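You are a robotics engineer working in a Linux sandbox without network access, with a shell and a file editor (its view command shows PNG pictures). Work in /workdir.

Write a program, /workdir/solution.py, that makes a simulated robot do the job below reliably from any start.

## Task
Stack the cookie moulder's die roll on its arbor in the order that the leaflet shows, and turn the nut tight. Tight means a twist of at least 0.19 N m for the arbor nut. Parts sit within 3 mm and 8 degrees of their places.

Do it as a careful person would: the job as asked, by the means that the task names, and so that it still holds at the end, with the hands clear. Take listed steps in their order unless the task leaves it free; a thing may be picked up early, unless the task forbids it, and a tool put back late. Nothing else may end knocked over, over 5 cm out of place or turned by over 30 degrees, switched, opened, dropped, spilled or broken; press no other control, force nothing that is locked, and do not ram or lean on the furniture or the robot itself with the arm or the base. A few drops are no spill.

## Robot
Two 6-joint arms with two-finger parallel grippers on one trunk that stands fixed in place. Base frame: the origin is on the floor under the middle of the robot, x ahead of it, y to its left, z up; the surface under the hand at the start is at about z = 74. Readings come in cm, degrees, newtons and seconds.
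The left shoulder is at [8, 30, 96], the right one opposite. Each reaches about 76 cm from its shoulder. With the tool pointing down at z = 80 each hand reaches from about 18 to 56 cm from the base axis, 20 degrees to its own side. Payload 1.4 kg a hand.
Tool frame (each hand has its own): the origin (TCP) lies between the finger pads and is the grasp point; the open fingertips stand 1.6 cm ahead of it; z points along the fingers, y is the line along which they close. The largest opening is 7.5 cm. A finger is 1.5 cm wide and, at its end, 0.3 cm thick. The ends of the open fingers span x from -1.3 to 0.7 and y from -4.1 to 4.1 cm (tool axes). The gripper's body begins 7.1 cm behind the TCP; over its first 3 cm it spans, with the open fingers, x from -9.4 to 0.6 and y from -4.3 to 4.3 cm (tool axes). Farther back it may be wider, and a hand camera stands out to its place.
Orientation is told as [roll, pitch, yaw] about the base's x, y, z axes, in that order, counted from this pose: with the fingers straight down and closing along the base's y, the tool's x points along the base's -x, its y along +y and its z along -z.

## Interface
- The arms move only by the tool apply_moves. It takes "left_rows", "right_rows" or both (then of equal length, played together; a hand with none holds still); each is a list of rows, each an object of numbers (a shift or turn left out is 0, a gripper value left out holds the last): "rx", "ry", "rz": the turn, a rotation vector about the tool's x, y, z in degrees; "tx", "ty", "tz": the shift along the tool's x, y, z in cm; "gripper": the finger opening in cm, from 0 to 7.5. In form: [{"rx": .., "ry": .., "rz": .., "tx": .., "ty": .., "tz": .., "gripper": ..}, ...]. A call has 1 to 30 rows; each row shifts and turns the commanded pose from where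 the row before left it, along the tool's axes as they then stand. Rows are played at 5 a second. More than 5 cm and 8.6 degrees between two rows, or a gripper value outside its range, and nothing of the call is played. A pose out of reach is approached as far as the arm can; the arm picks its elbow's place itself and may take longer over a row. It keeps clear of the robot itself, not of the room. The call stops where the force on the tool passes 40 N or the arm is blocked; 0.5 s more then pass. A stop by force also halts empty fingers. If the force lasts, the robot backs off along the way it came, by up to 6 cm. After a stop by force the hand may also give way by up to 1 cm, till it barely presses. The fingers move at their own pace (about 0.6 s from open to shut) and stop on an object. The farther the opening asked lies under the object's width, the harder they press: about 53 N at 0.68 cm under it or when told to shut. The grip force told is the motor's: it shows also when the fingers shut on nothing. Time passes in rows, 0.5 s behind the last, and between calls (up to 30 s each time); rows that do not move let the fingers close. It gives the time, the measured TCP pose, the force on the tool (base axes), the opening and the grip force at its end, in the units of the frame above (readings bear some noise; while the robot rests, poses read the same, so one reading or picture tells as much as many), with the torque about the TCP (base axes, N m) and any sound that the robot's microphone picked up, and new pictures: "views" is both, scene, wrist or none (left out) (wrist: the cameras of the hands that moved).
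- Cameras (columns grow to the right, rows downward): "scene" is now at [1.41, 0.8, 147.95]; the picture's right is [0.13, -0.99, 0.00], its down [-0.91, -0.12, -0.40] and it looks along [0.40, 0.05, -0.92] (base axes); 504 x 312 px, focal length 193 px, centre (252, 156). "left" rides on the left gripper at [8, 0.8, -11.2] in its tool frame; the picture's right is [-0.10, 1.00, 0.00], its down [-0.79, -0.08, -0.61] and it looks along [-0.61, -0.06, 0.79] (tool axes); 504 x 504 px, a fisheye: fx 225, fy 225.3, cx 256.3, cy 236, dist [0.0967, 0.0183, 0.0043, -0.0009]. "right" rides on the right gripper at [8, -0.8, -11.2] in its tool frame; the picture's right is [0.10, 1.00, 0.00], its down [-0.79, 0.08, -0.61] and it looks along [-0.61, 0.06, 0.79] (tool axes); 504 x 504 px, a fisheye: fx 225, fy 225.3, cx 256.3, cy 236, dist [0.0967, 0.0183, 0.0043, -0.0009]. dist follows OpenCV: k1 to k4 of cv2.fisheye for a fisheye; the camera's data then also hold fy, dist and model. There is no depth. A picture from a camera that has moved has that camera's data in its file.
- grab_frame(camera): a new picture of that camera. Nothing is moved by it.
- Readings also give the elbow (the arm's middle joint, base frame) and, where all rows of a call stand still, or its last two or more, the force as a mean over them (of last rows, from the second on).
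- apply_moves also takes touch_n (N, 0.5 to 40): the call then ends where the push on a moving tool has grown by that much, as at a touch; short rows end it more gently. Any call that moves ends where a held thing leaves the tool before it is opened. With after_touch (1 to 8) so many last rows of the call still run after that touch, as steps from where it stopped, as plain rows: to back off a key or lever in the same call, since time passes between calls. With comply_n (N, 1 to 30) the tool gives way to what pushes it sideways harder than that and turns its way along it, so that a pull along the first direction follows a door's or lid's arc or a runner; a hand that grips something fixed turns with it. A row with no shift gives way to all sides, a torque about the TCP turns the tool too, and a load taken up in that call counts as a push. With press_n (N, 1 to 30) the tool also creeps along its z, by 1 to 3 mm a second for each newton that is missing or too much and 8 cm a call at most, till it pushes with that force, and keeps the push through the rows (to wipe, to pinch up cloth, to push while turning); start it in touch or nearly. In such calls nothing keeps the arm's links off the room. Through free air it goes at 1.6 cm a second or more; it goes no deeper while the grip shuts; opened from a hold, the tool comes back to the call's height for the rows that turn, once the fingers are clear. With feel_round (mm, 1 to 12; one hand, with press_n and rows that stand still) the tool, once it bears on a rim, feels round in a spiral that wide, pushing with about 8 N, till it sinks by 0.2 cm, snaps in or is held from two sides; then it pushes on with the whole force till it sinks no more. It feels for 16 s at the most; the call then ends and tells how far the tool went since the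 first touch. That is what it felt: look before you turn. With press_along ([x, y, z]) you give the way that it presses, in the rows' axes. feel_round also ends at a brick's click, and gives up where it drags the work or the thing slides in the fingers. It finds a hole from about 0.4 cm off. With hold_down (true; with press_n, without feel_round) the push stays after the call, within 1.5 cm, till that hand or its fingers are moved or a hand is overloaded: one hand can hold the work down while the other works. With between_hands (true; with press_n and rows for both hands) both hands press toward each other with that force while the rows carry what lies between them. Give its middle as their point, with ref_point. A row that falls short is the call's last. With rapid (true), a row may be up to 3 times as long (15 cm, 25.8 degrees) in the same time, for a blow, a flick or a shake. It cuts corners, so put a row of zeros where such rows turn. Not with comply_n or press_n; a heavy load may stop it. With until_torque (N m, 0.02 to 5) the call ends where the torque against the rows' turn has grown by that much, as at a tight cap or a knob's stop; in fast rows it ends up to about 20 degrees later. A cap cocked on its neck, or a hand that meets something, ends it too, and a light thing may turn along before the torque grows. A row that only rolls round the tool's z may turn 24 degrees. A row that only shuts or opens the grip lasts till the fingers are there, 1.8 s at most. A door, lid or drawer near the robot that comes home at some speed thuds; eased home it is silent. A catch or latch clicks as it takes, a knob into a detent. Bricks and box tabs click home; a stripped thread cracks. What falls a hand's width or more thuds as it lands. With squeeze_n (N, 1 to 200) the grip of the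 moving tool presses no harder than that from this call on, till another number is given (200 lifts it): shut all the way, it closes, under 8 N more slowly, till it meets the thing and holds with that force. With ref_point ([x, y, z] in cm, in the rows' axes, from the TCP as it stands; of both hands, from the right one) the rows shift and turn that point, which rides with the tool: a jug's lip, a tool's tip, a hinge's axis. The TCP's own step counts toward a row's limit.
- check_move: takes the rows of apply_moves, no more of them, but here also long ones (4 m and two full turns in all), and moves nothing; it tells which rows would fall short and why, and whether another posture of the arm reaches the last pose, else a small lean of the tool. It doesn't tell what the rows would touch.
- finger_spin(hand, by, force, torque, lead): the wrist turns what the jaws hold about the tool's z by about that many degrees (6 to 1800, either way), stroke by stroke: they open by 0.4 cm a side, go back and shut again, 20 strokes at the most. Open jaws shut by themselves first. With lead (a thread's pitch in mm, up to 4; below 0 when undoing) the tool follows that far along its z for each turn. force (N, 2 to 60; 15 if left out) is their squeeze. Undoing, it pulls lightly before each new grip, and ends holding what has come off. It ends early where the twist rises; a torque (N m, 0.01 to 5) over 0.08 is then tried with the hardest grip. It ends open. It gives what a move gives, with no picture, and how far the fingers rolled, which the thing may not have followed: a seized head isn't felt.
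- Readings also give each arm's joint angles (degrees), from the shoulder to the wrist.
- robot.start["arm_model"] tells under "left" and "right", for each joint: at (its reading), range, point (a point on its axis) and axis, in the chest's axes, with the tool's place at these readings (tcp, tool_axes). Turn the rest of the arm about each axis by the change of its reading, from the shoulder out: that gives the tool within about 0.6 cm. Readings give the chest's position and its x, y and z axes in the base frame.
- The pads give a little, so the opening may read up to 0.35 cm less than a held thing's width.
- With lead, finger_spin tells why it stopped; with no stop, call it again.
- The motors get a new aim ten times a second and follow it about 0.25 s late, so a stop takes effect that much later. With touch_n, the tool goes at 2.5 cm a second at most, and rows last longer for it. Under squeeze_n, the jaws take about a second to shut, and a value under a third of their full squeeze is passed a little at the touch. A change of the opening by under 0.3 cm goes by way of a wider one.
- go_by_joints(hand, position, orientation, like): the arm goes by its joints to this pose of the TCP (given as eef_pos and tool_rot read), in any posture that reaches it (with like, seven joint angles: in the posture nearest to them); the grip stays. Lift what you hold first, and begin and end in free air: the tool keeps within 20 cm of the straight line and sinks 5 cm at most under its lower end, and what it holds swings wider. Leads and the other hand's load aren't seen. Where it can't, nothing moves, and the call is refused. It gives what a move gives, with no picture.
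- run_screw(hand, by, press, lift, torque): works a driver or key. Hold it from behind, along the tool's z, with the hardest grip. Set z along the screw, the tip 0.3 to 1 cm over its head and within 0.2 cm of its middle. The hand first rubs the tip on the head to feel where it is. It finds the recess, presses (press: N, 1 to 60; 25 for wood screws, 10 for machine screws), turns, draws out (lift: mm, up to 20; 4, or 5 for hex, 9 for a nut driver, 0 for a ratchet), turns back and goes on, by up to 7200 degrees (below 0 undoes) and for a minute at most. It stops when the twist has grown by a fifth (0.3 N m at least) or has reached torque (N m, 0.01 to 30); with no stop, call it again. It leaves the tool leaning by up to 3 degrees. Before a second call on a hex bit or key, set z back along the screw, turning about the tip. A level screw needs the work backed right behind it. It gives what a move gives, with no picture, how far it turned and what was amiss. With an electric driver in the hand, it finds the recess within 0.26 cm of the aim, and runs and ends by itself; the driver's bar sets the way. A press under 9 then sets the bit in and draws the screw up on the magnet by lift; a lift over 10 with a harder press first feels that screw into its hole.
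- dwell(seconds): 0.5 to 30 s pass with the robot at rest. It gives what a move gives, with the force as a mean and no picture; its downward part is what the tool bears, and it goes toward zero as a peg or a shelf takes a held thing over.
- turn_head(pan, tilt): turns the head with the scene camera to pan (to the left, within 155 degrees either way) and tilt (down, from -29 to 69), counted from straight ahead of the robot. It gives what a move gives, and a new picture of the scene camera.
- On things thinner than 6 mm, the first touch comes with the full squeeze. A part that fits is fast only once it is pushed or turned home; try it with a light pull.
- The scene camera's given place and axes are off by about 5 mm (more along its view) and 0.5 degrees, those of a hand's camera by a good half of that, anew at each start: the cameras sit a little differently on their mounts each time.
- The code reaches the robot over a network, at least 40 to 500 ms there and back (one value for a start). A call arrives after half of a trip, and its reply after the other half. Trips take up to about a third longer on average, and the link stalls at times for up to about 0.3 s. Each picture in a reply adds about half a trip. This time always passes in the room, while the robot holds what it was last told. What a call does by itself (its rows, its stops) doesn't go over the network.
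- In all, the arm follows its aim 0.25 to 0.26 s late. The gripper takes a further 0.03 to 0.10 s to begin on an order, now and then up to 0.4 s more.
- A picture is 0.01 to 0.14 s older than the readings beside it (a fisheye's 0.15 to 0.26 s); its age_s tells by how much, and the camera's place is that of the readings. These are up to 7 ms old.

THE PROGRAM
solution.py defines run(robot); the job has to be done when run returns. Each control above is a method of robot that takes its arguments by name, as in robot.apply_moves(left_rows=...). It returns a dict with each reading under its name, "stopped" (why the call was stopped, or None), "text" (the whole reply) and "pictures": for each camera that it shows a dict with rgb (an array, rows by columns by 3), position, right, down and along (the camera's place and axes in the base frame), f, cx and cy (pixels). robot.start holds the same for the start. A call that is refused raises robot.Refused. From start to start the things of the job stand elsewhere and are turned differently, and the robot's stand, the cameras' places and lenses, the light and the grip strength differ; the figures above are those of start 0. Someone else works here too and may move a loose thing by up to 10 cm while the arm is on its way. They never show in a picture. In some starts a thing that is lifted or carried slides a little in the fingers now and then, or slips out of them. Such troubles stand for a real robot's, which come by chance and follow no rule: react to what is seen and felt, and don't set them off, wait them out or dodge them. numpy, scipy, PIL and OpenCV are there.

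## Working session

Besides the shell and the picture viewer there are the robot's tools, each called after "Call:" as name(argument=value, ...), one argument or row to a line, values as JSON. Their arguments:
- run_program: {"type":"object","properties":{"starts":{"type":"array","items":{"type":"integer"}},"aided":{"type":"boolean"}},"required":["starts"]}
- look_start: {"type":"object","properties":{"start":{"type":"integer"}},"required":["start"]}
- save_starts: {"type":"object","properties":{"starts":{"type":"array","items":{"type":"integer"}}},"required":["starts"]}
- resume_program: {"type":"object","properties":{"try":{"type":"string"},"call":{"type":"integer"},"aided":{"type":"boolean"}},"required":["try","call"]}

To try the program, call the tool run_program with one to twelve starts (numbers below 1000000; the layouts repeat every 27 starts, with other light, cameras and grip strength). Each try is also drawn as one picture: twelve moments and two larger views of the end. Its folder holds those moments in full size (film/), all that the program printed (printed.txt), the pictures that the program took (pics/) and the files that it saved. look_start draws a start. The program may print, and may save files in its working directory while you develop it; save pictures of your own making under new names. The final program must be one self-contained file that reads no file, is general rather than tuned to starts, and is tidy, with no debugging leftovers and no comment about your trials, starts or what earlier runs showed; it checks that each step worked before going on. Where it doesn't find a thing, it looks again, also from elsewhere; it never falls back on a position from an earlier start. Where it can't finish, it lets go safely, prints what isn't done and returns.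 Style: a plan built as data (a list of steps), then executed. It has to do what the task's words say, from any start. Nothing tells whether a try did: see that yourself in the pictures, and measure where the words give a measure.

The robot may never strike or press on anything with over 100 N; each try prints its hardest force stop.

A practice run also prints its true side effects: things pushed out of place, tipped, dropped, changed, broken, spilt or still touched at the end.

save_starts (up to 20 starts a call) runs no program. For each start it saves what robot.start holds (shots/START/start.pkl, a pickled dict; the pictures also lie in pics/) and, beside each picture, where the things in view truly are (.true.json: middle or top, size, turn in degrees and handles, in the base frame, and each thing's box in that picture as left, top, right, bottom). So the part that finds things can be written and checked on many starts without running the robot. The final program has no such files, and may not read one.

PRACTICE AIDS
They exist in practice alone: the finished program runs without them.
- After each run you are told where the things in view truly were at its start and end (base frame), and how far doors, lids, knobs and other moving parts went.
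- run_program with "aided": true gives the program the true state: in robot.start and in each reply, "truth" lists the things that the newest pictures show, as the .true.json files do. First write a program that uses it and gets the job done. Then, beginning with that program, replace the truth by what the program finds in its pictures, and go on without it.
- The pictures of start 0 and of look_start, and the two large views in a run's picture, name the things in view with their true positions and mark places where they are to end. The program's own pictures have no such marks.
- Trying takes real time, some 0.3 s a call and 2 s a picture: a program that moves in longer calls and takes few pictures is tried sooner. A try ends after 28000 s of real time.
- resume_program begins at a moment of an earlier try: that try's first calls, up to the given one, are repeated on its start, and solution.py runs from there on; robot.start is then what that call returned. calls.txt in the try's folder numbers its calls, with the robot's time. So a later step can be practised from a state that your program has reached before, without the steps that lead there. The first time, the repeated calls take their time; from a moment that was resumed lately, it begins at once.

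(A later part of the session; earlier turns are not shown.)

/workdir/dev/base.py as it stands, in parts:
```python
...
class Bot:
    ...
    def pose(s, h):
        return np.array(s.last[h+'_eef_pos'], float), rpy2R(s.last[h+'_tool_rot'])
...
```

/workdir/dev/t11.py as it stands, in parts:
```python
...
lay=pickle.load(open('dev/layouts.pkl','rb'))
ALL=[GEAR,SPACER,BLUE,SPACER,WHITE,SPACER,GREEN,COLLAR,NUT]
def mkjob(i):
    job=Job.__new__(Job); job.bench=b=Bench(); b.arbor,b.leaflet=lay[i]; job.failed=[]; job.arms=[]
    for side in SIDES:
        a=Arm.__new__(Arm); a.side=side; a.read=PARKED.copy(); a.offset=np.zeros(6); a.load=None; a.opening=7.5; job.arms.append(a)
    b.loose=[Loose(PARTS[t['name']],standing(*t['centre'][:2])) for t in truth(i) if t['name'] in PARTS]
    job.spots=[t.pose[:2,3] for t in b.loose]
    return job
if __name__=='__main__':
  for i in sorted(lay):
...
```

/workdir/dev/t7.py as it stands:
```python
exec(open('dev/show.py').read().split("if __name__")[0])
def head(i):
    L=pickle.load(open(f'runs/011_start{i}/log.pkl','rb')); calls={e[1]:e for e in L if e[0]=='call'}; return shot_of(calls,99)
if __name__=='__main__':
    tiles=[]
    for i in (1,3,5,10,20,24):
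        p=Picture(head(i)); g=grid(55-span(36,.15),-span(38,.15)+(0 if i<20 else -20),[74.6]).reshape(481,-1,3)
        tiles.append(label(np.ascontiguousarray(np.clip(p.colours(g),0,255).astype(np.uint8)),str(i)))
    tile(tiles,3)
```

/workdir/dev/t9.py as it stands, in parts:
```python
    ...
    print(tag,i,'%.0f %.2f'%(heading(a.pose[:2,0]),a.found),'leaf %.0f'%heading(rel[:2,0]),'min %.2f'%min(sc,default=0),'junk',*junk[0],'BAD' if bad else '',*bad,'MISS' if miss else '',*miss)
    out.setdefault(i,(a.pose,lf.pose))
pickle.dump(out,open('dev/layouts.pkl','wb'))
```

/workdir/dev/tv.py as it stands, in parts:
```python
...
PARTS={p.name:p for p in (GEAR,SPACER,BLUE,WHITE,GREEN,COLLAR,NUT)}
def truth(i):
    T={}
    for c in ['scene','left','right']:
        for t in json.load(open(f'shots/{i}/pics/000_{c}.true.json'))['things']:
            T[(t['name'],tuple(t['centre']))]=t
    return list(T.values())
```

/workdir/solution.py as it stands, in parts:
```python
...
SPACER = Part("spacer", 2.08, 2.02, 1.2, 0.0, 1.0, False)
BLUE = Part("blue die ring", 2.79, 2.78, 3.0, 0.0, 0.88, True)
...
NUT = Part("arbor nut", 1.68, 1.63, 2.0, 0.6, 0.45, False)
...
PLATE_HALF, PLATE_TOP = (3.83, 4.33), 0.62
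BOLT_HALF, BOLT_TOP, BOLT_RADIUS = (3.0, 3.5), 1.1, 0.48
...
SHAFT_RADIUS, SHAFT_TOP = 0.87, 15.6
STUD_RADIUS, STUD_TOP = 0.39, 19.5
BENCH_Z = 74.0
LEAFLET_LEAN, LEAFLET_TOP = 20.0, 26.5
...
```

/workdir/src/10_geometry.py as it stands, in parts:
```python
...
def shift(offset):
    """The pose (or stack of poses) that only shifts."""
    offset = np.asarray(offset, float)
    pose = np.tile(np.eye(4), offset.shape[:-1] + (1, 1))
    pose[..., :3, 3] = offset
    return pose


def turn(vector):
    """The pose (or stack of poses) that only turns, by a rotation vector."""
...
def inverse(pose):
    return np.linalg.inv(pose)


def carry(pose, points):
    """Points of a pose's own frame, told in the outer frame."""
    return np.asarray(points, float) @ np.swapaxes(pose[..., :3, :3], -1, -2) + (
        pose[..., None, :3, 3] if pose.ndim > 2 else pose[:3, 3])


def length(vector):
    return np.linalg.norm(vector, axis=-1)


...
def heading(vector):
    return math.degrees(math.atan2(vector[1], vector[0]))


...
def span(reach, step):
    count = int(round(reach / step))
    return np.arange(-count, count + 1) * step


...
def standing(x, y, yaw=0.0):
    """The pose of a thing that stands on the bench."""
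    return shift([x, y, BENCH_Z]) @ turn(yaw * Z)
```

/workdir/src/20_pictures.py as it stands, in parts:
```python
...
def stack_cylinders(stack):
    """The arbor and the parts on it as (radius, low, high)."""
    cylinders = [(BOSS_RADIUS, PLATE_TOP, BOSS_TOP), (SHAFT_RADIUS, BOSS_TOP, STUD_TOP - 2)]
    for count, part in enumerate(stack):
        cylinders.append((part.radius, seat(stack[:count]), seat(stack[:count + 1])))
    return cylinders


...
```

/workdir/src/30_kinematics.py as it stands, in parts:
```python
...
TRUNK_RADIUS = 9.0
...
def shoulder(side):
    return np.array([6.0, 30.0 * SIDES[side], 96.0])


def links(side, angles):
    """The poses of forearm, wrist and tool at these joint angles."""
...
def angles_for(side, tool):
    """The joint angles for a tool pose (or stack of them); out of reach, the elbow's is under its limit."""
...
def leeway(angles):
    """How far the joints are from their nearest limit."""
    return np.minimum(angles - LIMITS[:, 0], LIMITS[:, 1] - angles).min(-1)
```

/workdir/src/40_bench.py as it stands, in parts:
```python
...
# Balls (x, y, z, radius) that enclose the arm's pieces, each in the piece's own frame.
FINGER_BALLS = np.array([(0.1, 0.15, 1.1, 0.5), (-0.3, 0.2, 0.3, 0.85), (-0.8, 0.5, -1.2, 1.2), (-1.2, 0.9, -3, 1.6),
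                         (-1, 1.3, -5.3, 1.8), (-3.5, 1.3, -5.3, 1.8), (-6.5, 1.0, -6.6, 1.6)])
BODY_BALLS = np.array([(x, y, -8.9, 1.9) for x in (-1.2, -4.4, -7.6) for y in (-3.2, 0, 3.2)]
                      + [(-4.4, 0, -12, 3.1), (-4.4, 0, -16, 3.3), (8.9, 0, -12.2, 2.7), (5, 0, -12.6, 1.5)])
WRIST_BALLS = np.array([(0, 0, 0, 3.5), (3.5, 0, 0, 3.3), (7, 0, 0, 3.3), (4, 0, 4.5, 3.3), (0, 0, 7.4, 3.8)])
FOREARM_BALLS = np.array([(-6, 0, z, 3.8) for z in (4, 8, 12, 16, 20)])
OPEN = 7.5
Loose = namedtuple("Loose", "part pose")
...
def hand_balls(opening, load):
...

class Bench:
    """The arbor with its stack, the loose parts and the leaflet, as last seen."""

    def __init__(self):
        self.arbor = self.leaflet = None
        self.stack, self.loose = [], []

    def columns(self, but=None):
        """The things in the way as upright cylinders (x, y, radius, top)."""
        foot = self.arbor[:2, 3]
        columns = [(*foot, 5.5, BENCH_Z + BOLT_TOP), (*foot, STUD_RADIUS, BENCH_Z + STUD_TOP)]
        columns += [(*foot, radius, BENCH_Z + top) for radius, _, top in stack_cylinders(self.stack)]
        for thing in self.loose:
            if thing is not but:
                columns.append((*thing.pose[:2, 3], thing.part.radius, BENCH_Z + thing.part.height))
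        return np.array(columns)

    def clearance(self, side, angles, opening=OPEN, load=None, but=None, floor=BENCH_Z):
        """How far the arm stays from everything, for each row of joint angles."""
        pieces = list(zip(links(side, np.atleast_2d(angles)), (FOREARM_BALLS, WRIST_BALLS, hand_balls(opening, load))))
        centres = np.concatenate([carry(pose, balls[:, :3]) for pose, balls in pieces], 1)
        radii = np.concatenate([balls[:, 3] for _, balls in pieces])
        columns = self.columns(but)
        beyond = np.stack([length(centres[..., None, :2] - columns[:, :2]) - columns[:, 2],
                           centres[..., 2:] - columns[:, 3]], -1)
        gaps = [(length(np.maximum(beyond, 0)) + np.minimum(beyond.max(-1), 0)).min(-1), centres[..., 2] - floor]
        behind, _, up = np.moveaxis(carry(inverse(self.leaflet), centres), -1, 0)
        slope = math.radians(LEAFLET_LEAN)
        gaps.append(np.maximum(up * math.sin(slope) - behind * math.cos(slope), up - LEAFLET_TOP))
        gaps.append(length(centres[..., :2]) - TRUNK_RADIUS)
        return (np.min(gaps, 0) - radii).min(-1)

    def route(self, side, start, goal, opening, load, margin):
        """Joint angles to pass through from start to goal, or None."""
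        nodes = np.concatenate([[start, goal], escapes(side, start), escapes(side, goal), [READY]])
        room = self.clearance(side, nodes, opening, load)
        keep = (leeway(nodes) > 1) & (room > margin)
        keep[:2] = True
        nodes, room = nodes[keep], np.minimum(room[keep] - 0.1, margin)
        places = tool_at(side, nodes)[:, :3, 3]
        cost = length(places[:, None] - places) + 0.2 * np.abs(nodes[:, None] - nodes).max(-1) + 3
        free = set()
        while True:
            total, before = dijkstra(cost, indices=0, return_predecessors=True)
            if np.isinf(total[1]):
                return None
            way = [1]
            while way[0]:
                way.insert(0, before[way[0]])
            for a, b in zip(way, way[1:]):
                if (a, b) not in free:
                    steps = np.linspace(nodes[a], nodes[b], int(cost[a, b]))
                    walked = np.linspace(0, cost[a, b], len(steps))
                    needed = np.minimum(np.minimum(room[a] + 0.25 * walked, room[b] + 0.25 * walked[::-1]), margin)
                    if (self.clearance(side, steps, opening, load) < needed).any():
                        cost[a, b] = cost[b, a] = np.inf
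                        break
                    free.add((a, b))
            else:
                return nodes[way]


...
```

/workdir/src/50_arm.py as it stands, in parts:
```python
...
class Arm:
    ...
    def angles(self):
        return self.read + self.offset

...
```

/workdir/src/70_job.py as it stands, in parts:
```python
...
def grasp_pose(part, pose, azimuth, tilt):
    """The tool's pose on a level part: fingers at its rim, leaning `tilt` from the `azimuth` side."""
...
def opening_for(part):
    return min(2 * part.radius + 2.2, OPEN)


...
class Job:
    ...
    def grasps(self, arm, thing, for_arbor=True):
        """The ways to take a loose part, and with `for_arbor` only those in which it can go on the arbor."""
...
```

```bash
cd /workdir; cat > dev/t12.py <<'E'
exec(open('dev/t11.py').read().split("if __name__")[0])
for i,part,n in ((5,NUT,8),(5,NUT,0),(6,SPACER,5),(6,SPACER,1),(16,SPACER,5),(4,SPACER,5),(21,SPACER,5),(1,BLUE,2)):
    job=mkjob(i); b=job.bench; b.stack=ALL[:n]
    things=[t for t in b.loose if t.part is part]
    thing=max(things,key=lambda t:min([g.cost for a in job.arms for g in job.grasps(a,t)],default=99))
    b.loose=[t for t in b.loose if t is thing or (t.part in ALL[n:] and t.part is not part)]
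    print(i,part.name,n,thing.pose[:2,3],'arbor',b.arbor[:2,3].round(1),'leaflet x',b.leaflet[0,3].round(1))
    for arm in job.arms:
        res=[]
        az=heading(thing.pose[:3,3]-shoulder(arm.side))+span(180,5)
        for tilt in range(0,66,5):
            tools=grasp_pose(part,thing.pose,az,tilt); P=[angles_for(arm.side,tools@shift(-k*Z)) for k in (0,3.5,7)]
            room=np.min([leeway(a) for a in P],0); gap=np.min([b.clearance(arm.side,a,opening_for(part),but=thing,floor=0) for a in P],0)
            fl=b.clearance(arm.side,P[0],opening_for(part),but=thing,floor=BENCH_Z-0.6)
            for a,r,g,f,p in zip(az,room,gap,fl,P[0]): res.append((min(r/4,g),tilt,a-az[36],r,g,f,p))
        for x in sorted(res,key=lambda x:-x[0])[:2]: print('   ',arm.side,'tilt %d az %d room %.1f gap %.1f floor %.1f'%x[1:6],x[6].round())
E
python3 dev/t12.py
```

```text
5 arbor nut 8 [59.2 -3.9] arbor [52.9  0.1] leaflet x 66.6
    left tilt 60 az -75 room -6.2 gap -1.3 floor -1.7 [ 20.  91.  14.  71.  30. -84.]
    left tilt 60 az 75 room -6.2 gap -1.4 floor -1.7 [ 45.  91.  14.  71. 150.  84.]
    right tilt 55 az 40 room 46.4 gap -0.3 floor -0.4 [ 17.  60.  79.  -2.  52. -33.]
    right tilt 55 az 55 room 37.0 gap -0.3 floor -0.4 [ 15.  68.  60.  22.  42. -52.]
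5 arbor nut 0 [59.2 -3.9] arbor [52.9  0.1] leaflet x 66.6
    left tilt 65 az -60 room 5.3 gap -0.3 floor -3.1 [ 20.  88.  25.  34.  30. -53.]
    left tilt 55 az -55 room 8.4 gap -0.6 floor -0.6 [ 23.  83.  28.  37.  42. -51.]
    right tilt 55 az 40 room 46.4 gap -0.3 floor -0.4 [ 17.  60.  79.  -2.  52. -33.]
    right tilt 55 az 35 room 50.6 gap -0.3 floor -0.4 [ 18.  59.  83.  -8.  56. -28.]
6 spacer 5 [59.6  2.8] arbor [53.   0.1] leaflet x 66.6
    left tilt 55 az -50 room 39.7 gap -0.7 floor -0.8 [ 17.  67.  63.  14.  45. -45.]
    left tilt 55 az -60 room 23.0 gap -0.7 floor -0.8 [ 16.  76.  43.  36.  39. -59.]
    right tilt 40 az 80 room -6.2 gap -1.4 floor -1.4 [ 24.  87.  14.  77.  50. -87.]
    right tilt 45 az 75 room -6.2 gap -0.9 floor -0.9 [ 23.  88.  14.  72.  45. -81.]
6 spacer 1 [59.6  2.8] arbor [53.   0.1] leaflet x 66.6
    left tilt 50 az -35 room 53.7 gap -0.7 floor -0.7 [ 20.  62.  74.   3.  59. -30.]
    left tilt 45 az -35 room 47.0 gap -0.7 floor -0.7 [ 21.  63.  67.  13.  62. -32.]
    right tilt 50 az 50 room 16.9 gap -0.9 floor -0.9 [ 23.  79.  37.  33.  49. -46.]
    right tilt 55 az 55 room 12.0 gap -1.1 floor -1.1 [ 21.  82.  32.  35.  42. -51.]
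16 spacer 5 [60.4  4.6] arbor [52.6  6.5] leaflet x 66.3
    left tilt 65 az -65 room 7.3 gap -0.7 floor -3.5 [ 12.  82.  36.  39.  27. -64.]
    left tilt 60 az -65 room 4.2 gap -0.7 floor -2.2 [ 13.  84.  29.  46.  32. -66.]
    right tilt 55 az 40 room 32.5 gap -0.7 floor -0.8 [ 24.  73.  53.  10.  53. -32.]
    right tilt 55 az 35 room 38.7 gap -0.7 floor -0.8 [ 25.  71.  59.   4.  57. -27.]
4 spacer 5 [55.6 -6.5] arbor [47.1 -3.4] leaflet x 60.4
    left tilt 55 az -59 room 5.3 gap -0.2 floor -0.8 [ 26.  85.  25.  44.  39. -59.]
    left tilt 65 az -54 room 27.5 gap -0.3 floor -3.5 [ 24.  74.  56.  10.  33. -45.]
    right tilt 15 az -10 room 15.0 gap 0.9 floor 0.8 [25. 75. 35. 55. 93. 10.]
    right tilt 15 az -5 room 15.3 gap 0.7 floor 0.8 [25. 75. 35. 55. 91.  5.]
21 spacer 5 [60.9  2.5] arbor [52.4  7. ] leaflet x 68.0
    left tilt 60 az 60 room 17.8 gap -0.6 floor -2.2 [ 38.  80.  38.  33. 145.  57.]
    left tilt 65 az 60 room 24.3 gap -0.6 floor -3.5 [ 39.  79.  44.  25. 150.  54.]
    right tilt 60 az 55 room 11.1 gap 0.8 floor -2.2 [ 20.  84.  31.  30.  38. -48.]
    right tilt 65 az 55 room 20.6 gap 0.8 floor -3.5 [ 19.  81.  41.  18.  34. -45.]
1 blue die ring 2 [57.6 24.4] arbor [46.8  0.9] leaflet x 58.9
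    left tilt 20 az 10 room 47.8 gap 0.6 floor 0.6 [ 7. 57. 69. 34. 94. 10.]
    left tilt 25 az 10 room 58.4 gap 0.6 floor 0.6 [ 7. 53. 79. 24. 95. 10.]
    right tilt 0 az -125 room -6.2 gap 0.5 floor 0.3 [ 44.  86.  14.  80.  90. 122.]
    right tilt 0 az -120 room -6.2 gap 0.3 floor 0.3 [ 44.  86.  14.  80.  90. 117.]
```

```bash
cd /workdir; python3 - <<'E'
s=open('src/40_bench.py').read()
a=s.index("    def columns"); b=s.index("    def route")
s=s[:a]+'''    def columns(self, but=None):
        """The round things in the way as upright cylinders (x, y, radius, top)."""
        foot = self.arbor[:2, 3]
        columns = [(*foot, radius, BENCH_Z + top)
                   for radius, _, top in stack_cylinders(self.stack) + [(STUD_RADIUS, SHAFT_TOP, STUD_TOP)]]
        columns += [(*thing.pose[:2, 3], thing.part.radius, BENCH_Z + thing.part.height)
                    for thing in self.loose if thing is not but]
        return np.array(columns)

    def clearance(self, side, angles, opening=OPEN, load=None, but=None, floor=BENCH_Z):
        """How far the arm stays from everything, for each row of joint angles."""
        pieces = list(zip(links(side, np.atleast_2d(angles)), (FOREARM_BALLS, WRIST_BALLS, hand_balls(opening, load))))
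        centres = np.concatenate([carry(pose, balls[:, :3]) for pose, balls in pieces], 1)
        radii = np.concatenate([balls[:, 3] for _, balls in pieces])
        columns = self.columns(but)
        beyond = np.stack([length(centres[..., None, :2] - columns[:, :2]) - columns[:, 2],
                           centres[..., 2:] - columns[:, 3]], -1)
        behind, _, up = np.moveaxis(carry(inverse(self.leaflet), centres), -1, 0)
        slope = math.radians(LEAFLET_LEAN)
        gaps = [outside(beyond).min(-1),
                outside(np.abs(carry(inverse(self.arbor), centres)) - [*PLATE_HALF, BOLT_TOP - 0.3]),
                np.maximum(up * math.sin(slope) - behind * math.cos(slope), up - LEAFLET_TOP),
                centres[..., 2] - floor, length(centres[..., :2]) - TRUNK_RADIUS]
        return (np.min(gaps, 0) - radii).min(-1)

'''+s[b:]
s=s.replace('''class Bench:''','''def outside(beyond):
    """The distance from a box, given how far beyond each pair of its sides a point lies."""
    return length(np.maximum(beyond, 0)) + np.minimum(beyond.max(-1), 0)


class Bench:''')
open('src/40_bench.py','w').write(s)
E
cat > dev/t12.py <<'E'
exec(open('dev/t11.py').read().split("if __name__")[0])
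for i,part,n in ((5,NUT,8),(5,NUT,0),(6,SPACER,5),(6,SPACER,1),(16,SPACER,5),(16,SPACER,1),(4,SPACER,5),(21,SPACER,5)):
    job=mkjob(i); b=job.bench; b.stack=ALL[:n]
    things=[t for t in b.loose if t.part is part]
    thing=max(things,key=lambda t:t.pose[0,3])
    b.loose=[t for t in b.loose if t is thing or (t.part in ALL[n:] and t.part is not part)]
    print(i,part.name,n,thing.pose[:2,3],'arbor',b.arbor[:2,3].round(1),'leaflet x',b.leaflet[0,3].round(1))
    for rolls in ((0,),(-8,8)):
        res=[]
        for arm in job.arms:
          az=heading(thing.pose[:3,3]-shoulder(arm.side))+span(180,5)
          for tilt in range(0,56,5):
           for roll in rolls:
            tools=grasp_pose(part,thing.pose,az,tilt); ax=turn(az[:,None]*Z)[:,:3,0]; c=thing.pose[:3,3]
            tools=shift(c)@turn(roll*ax)@shift(-c)@tools
            P=[angles_for(arm.side,tools@shift(-k*Z)) for k in (0,3.5,7)]
            room=np.min([leeway(a) for a in P],0); gap=np.min([b.clearance(arm.side,a,opening_for(part),but=thing,floor=0) for a in P],0)
            for a,r,g,p in zip(az,room,gap,P[0]): res.append((min(r/4,g),arm.side,tilt,roll,a-az[36],r,g,p))
        for x in sorted(res,key=lambda x:-x[0])[:2]: print('    %s tilt %d roll %d az %d room %.1f gap %.1f'%x[1:7],x[7].round())
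E
python3 dev/t12.py
```

```text
5 arbor nut 8 [59.2 -3.9] arbor [52.9  0.1] leaflet x 66.6
    right tilt 55 roll 0 az 40 room 46.4 gap 0.0 [ 17.  60.  79.  -2.  52. -33.]
    right tilt 55 roll 0 az 55 room 37.0 gap 0.0 [ 15.  68.  60.  22.  42. -52.]
    right tilt 55 roll 8 az 30 room 49.3 gap 0.4 [ 17.  60.  80.  -6.  55. -19.]
    right tilt 50 roll 8 az 30 room 52.1 gap 0.4 [ 18.  61.  74.   4.  57. -22.]
5 arbor nut 0 [59.2 -3.9] arbor [52.9  0.1] leaflet x 66.6
    right tilt 40 roll 0 az 10 room 54.2 gap 0.3 [25. 59. 74.  8. 83. -9.]
    right tilt 45 roll 0 az 10 room 61.6 gap 0.2 [24. 56. 82. -3. 82. -8.]
    right tilt 25 roll 8 az -5 room 18.3 gap 0.9 [24. 74. 38. 42. 84.  6.]
    right tilt 30 roll 8 az 0 room 33.3 gap 0.9 [23. 67. 53. 30. 82.  2.]
6 spacer 5 [59.6  2.8] arbor [53.   0.1] leaflet x 66.6
    left tilt 55 roll 0 az -50 room 39.7 gap -0.4 [ 17.  67.  63.  14.  45. -45.]
    left tilt 55 roll 0 az -60 room 23.0 gap -0.4 [ 16.  76.  43.  36.  39. -59.]
    left tilt 55 roll -8 az -55 room 12.3 gap 0.1 [ 16.  82.  32.  42.  39. -50.]
    left tilt 55 roll -8 az -50 room 28.4 gap 0.1 [ 16.  74.  48.  28.  41. -43.]
6 spacer 1 [59.6  2.8] arbor [53.   0.1] leaflet x 66.6
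    left tilt 40 roll 0 az -50 room 21.0 gap -0.4 [ 20.  74.  41.  40.  58. -49.]
    left tilt 40 roll 0 az -55 room 8.8 gap -0.4 [ 20.  80.  29.  49.  55. -55.]
    left tilt 30 roll -8 az -10 room 20.9 gap 0.2 [23. 74. 41. 37. 76. -8.]
    left tilt 30 roll -8 az -5 room 24.6 gap 0.0 [24. 72. 45. 34. 79. -3.]
16 spacer 5 [60.4  4.6] arbor [52.6  6.5] leaflet x 66.3
    right tilt 55 roll 0 az 45 room 24.0 gap 0.2 [ 24.  77.  44.  19.  49. -38.]
    right tilt 55 roll 0 az 50 room 9.8 gap 0.2 [ 23.  84.  30.  30.  45. -44.]
    right tilt 55 roll 8 az 40 room 16.5 gap 0.6 [ 23.  81.  36.  23.  48. -29.]
    right tilt 55 roll 8 az 35 room 27.6 gap 0.3 [ 24.  76.  48.  13.  51. -24.]
16 spacer 1 [60.4  4.6] arbor [52.6  6.5] leaflet x 66.3
    right tilt 50 roll 0 az 45 room 11.6 gap 0.2 [ 25.  82.  32.  31.  52. -40.]
    right tilt 55 roll 0 az 45 room 24.0 gap 0.2 [ 24.  77.  44.  19.  49. -38.]
    right tilt 50 roll 8 az 35 room 13.4 gap 0.6 [ 24.  81.  33.  27.  54. -26.]
    right tilt 55 roll 8 az 40 room 16.5 gap 0.6 [ 23.  81.  36.  23.  48. -29.]
4 spacer 5 [55.6 -6.5] arbor [47.1 -3.4] leaflet x 60.4
    right tilt 15 roll 0 az -10 room 15.0 gap 0.9 [25. 75. 35. 55. 93. 10.]
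    right tilt 45 roll 0 az 70 room 24.8 gap 0.8 [ 16.  70.  49.  50.  46. -76.]
    right tilt 15 roll 8 az -15 room 23.5 gap 1.7 [23. 71. 43. 49. 86. 14.]
    right tilt 15 roll 8 az -10 room 21.0 gap 1.5 [23. 72. 41. 51. 84.  9.]
21 spacer 5 [60.9  2.5] arbor [52.4  7. ] leaflet x 68.0
    right tilt 55 roll 0 az 24 room 50.4 gap 1.0 [ 25.  66.  70.  -7.  65. -19.]
    right tilt 50 roll 0 az 29 room 39.5 gap 0.9 [ 25.  69.  60.   8.  63. -25.]
    right tilt 50 roll 8 az 19 room 40.3 gap 1.6 [ 25.  69.  60.   5.  65. -12.]
    right tilt 45 roll 8 az 19 room 29.5 gap 1.6 [ 25.  72.  49.  18.  67. -14.]
```

```bash
cd /workdir; python3 - <<'E'
s=open('src/40_bench.py').read()
a=s.index("FINGER_BALLS = "); b=s.index("BODY_BALLS = ")
s=s[:a]+'''FINGER_BALLS = np.array([(x, radius - 0.1, z, radius)
                         for z, back, radius, count in ((1.3, -0.6, 0.25, 2), (0.5, -1.3, 0.35, 3), (-0.5, -2, 0.5, 3),
                                                        (-1.8, -3, 0.7, 3), (-3.3, -4.2, 1, 3), (-5.3, -5.8, 1.4, 3))
                         for x in np.linspace(0.7 - radius, back + radius, count)] + [(-6.5, 1, -6.6, 1.6)])
'''+s[b:]
open('src/40_bench.py','w').write(s)
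E
cat > dev/t12.py <<'E'
exec(open('dev/t11.py').read().split("if __name__")[0])
for i,part,n in ((5,NUT,8),(5,NUT,0),(6,SPACER,5),(6,SPACER,0),(16,SPACER,5),(16,SPACER,0),(4,SPACER,5),(21,SPACER,5),(21,SPACER,0)):
    job=mkjob(i); b=job.bench; b.stack=ALL[:n]
    things=[t for t in b.loose if t.part is part]
    thing=max(things,key=lambda t:t.pose[0,3])
    b.loose=[t for t in b.loose if t is thing or (t.part in ALL[n:] and t.part is not part)]
    print(i,part.name,n,thing.pose[:2,3],'arbor',b.arbor[:2,3].round(1),'leaflet x',b.leaflet[0,3].round(1))
    for extra,rolls in ((2.2,(0,)),(1.2,(0,)),(1.2,(-6,6))):
        res=[]
        for arm in job.arms:
          az=heading(thing.pose[:3,3]-shoulder(arm.side))+span(110,5)
          for tilt in range(10,56,5):
           for roll in rolls:
            tools=grasp_pose(part,thing.pose,az,tilt); ax=turn(az[:,None]*Z)[:,:3,0]; c=thing.pose[:3,3]
            tools=shift(c)@turn(roll*ax)@shift(-c)@tools
            P=[angles_for(arm.side,tools@shift(-k*Z)) for k in (0,3.5,7)]
            room=np.min([leeway(a) for a in P],0); G=np.array([b.clearance(arm.side,a,2*part.radius+extra,but=thing,floor=0) for a in P]); gap=G.min(0)
            for a,r,g,p in zip(az,room,gap,G.T): res.append((min(r/4,g),extra,arm.side,tilt,roll,a-az[22],r,g,p))
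        for x in sorted(res,key=lambda x:-x[0])[:1]: print('    +%g %s tilt %d roll %d az %d room %.1f gap %.1f'%x[1:8],x[8].round(1))
E
python3 dev/t12.py
```

```text
5 arbor nut 8 [59.2 -3.9] arbor [52.9  0.1] leaflet x 66.6
    +2.2 right tilt 50 roll 0 az 55 room 34.4 gap -0.1 [-0.1  2.9  5.9]
    +1.2 right tilt 55 roll 0 az 30 room 55.2 gap 0.1 [0.1 2.  4.2]
    +1.2 right tilt 55 roll 6 az 20 room 60.2 gap 0.5 [0.5 2.1 3.7]
5 arbor nut 0 [59.2 -3.9] arbor [52.9  0.1] leaflet x 66.6
    +2.2 right tilt 45 roll 0 az 5 room 61.9 gap 0.4 [0.4 0.4 1.4]
    +1.2 right tilt 30 roll 0 az 5 room 33.4 gap 0.6 [0.6 0.7 0.8]
    +1.2 right tilt 35 roll 6 az -5 room 46.5 gap 1.1 [1.1 1.3 1.7]
6 spacer 5 [59.6  2.8] arbor [53.   0.1] leaflet x 66.6
    +2.2 left tilt 50 roll 0 az -50 room 37.5 gap -0.5 [-0.5  1.8  4.2]
    +1.2 left tilt 55 roll 0 az -40 room 46.6 gap -0.2 [-0.2  1.5  3.8]
    +1.2 left tilt 55 roll -6 az -35 room 46.8 gap -0.0 [-0.   1.8  3.7]
6 spacer 0 [59.6  2.8] arbor [53.   0.1] leaflet x 66.6
    +2.2 left tilt 45 roll 0 az -20 room 55.6 gap -0.1 [-0.1  0.1  1.7]
    +1.2 left tilt 30 roll 0 az -15 room 25.5 gap 0.1 [0.2 0.1 0.1]
    +1.2 left tilt 30 roll -6 az -5 room 25.5 gap 0.6 [0.6 0.6 1. ]
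16 spacer 5 [60.4  4.6] arbor [52.6  6.5] leaflet x 66.3
    +2.2 right tilt 55 roll 0 az 50 room 9.8 gap 0.2 [0.2 1.5 4.5]
    +1.2 right tilt 55 roll 0 az 50 room 9.8 gap 0.7 [0.7 1.7 4.6]
    +1.2 right tilt 55 roll 6 az 35 room 30.7 gap 0.9 [0.9 1.8 4. ]
16 spacer 0 [60.4  4.6] arbor [52.6  6.5] leaflet x 66.3
    +2.2 right tilt 40 roll 0 az 20 room 18.7 gap 0.6 [0.6 0.6 0.9]
    +1.2 right tilt 40 roll 0 az 20 room 18.7 gap 0.9 [0.9 1.1 1.4]
    +1.2 right tilt 40 roll 6 az 15 room 14.7 gap 1.3 [1.3 1.9 2.5]
4 spacer 5 [55.6 -6.5] arbor [47.1 -3.4] leaflet x 60.4
    +2.2 right tilt 40 roll 0 az 70 room 23.4 gap 1.0 [1.  2.4 3.6]
    +1.2 right tilt 40 roll 0 az 70 room 23.4 gap 1.5 [1.5 2.9 4.1]
    +1.2 right tilt 15 roll 6 az -15 room 21.6 gap 1.7 [1.7 1.9 1.7]
21 spacer 5 [60.9  2.5] arbor [52.4  7. ] leaflet x 68.0
    +2.2 right tilt 40 roll 0 az 29 room 15.2 gap 1.0 [1.  1.7 3.4]
    +1.2 right tilt 55 roll 0 az 50 room 18.1 gap 1.4 [1.4 3.3 6.1]
    +1.2 right tilt 40 roll 6 az 14 room 21.7 gap 1.9 [1.9 2.3 3.5]
21 spacer 0 [60.9  2.5] arbor [52.4  7. ] leaflet x 68.0
    +2.2 right tilt 35 roll 0 az 4 room 11.7 gap 1.6 [1.6 2.  1.9]
    +1.2 right tilt 35 roll 0 az 0 room 12.3 gap 2.0 [2. 2. 2.]
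    +1.2 right tilt 35 roll 6 az -5 room 14.5 gap 2.4 [2.4 2.6 2.9]
```

```bash
cd /workdir; sed -i 's/out.setdefault(i,(a.pose,lf.pose))/out.setdefault(i,(a.pose,lf.pose,[(c.part.name,c.pose) for c in ch if good(*c)]))/' dev/t9.py; python3 dev/t9.py >/dev/null
python3 - <<'E'
s=open('dev/t11.py').read()
s=s.replace("b.arbor,b.leaflet=lay[i];","b.arbor,b.leaflet,ls=lay[i];").replace("[Loose(PARTS[t['name']],standing(*t['centre'][:2])) for t in truth(i) if t['name'] in PARTS]","[Loose(PARTS[n],T) for n,T in ls]")
open('dev/t11.py','w').write(s)
E
python3 dev/t12.py; python3 dev/t11.py | grep -E "NONE|:[1-9][0-9]|!|Y"
```

```text
5 arbor nut 8 [60.04 -4.92] arbor [52.9  0.1] leaflet x 66.6
    +2.2 right tilt 55 roll 0 az 65 room 7.0 gap 0.6 [0.6 4.  5.3]
    +1.2 right tilt 55 roll 0 az 65 room 7.0 gap 0.9 [0.9 4.1 5.7]
    +1.2 right tilt 30 roll 6 az 15 room 23.3 gap 1.3 [1.3 1.8 2.3]
5 arbor nut 0 [60.04 -4.92] arbor [52.9  0.1] leaflet x 66.6
    +2.2 right tilt 25 roll 0 az 0 room 11.6 gap 1.3 [1.3 1.3 1.3]
    +1.2 right tilt 25 roll 0 az 0 room 11.6 gap 1.5 [1.5 1.6 1.8]
    +1.2 right tilt 25 roll 6 az -10 room 16.2 gap 2.0 [2.  2.3 2.3]
6 spacer 5 [60.94  2.01] arbor [53.   0.1] leaflet x 66.6
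    +2.2 left tilt 55 roll 0 az -60 room 3.5 gap 0.3 [0.3 1.6 4. ]
    +1.2 left tilt 55 roll 0 az -60 room 3.5 gap 0.8 [0.8 1.8 4.4]
    +1.2 left tilt 50 roll -6 az -45 room 22.7 gap 1.0 [1.  2.1 4.3]
6 spacer 0 [60.94  2.01] arbor [53.   0.1] leaflet x 66.6
    +2.2 left tilt 35 roll 0 az -24 room 23.8 gap 0.6 [0.6 0.7 0.7]
    +1.2 left tilt 35 roll 0 az -24 room 23.8 gap 1.0 [1.  1.2 1.2]
    +1.2 left tilt 35 roll -6 az -14 room 23.3 gap 1.4 [1.4 1.5 2. ]
16 spacer 5 [61.1   5.03] arbor [52.6  6.5] leaflet x 66.3
    +2.2 right tilt 55 roll 0 az 45 room 16.1 gap 0.6 [0.6 1.6 4.1]
    +1.2 right tilt 55 roll 0 az 45 room 16.1 gap 1.0 [1.  1.9 4.1]
    +1.2 right tilt 55 roll 6 az 40 room 12.5 gap 1.5 [1.5 2.2 4.3]
16 spacer 0 [61.1   5.03] arbor [52.6  6.5] leaflet x 66.3
    +2.2 right tilt 45 roll 0 az 25 room 22.9 gap 1.0 [1.  1.3 2. ]
    +1.2 right tilt 40 roll 0 az 20 room 7.8 gap 1.4 [1.4 1.4 1.5]
    +1.2 right tilt 45 roll 6 az 15 room 24.9 gap 1.7 [1.7 2.1 2.7]
4 spacer 5 [55.83 -5.86] arbor [47.1 -3.4] leaflet x 60.4
    +2.2 right tilt 50 roll 0 az 60 room 39.8 gap 1.1 [1.1 2.3 3.7]
    +1.2 right tilt 50 roll 0 az 60 room 39.8 gap 1.5 [1.5 2.6 4.2]
    +1.2 right tilt 15 roll 6 az -10 room 14.4 gap 1.7 [1.8 1.8 1.7]
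21 spacer 5 [61.38  3.68] arbor [52.4  7. ] leaflet x 68.0
    +2.2 right tilt 50 roll 0 az 45 room 5.8 gap 1.2 [1.2 2.3 5.4]
    +1.2 right tilt 50 roll 0 az 40 room 19.9 gap 1.6 [1.6 2.4 5.2]
    +1.2 right tilt 45 roll 6 az 25 room 17.1 gap 2.0 [2.  2.6 4.1]
21 spacer 0 [61.38  3.68] arbor [52.4  7. ] leaflet x 68.0
    +2.2 right tilt 40 roll 0 az 10 room 21.1 gap 1.7 [1.8 1.7 1.8]
    +1.2 right tilt 40 roll 0 az 10 room 21.1 gap 2.0 [2.  2.2 2.3]
    +1.2 right tilt 40 roll 6 az 5 room 20.1 gap 2.4 [2.4 2.8 3.3]
4 [47. -3.] r25:4 r25:4 r35:5 r25:4 r30:7 r45:11 r25:4 r40:6 r25:4 | nut ('r', 35, 127.5) look xxxxxx 3s
5 [53.  0.] l35:6 l35:5 l35:5 l35:6 l40:5 r35:5 r40:5 r35:5 r40:16 | nut ('l', 45, 97.5) look xxxxxx 3s
6 [53.  0.] r35:5 r35:5 l40:5 r35:5 l40:5 NONE-spa(1) l40:5 r40:6 r35:5 | nut ('l', 45, 97.5) look xxxxxx 2s
16 [53.  6.] l30:5 l30:4 l30:5 r45:7 r45:6 NONE-spa(1) l30:4 l30:4 l30:6 | nut ('l', 45, 127.5) look xxxx-- 2s
17 [47.  7.] l25:5 l25:4 NONE-blu(0) l20:4 l25:4 l35:6 l25:4 l30:5 l25:4 | nut ('l', 35, 135.0) look xxxxxx 2s
21 [52.  7.] l30:5 l30:4 l30:4 r45:6 l30:5 r45:12 l30:5 l30:5 l30:4 | nut ('l', 45, 127.5) look xxxx-- 3s
24 [ 44. -28.] r20:3 r20:3 r40:5 r20:4 r10:10 r15:7 r25:4 r20:4 r30:5 | nut ('r', 15, 172.5) look ---xxx 3s
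26 [52. 11.] l25:4 l25:4 l25:5 l25:4 l30:4 l30:5 NONE-gre(0) l30:4 l25:4 | nut ('l', 45, 135.0) look xxxx-- 2s
```

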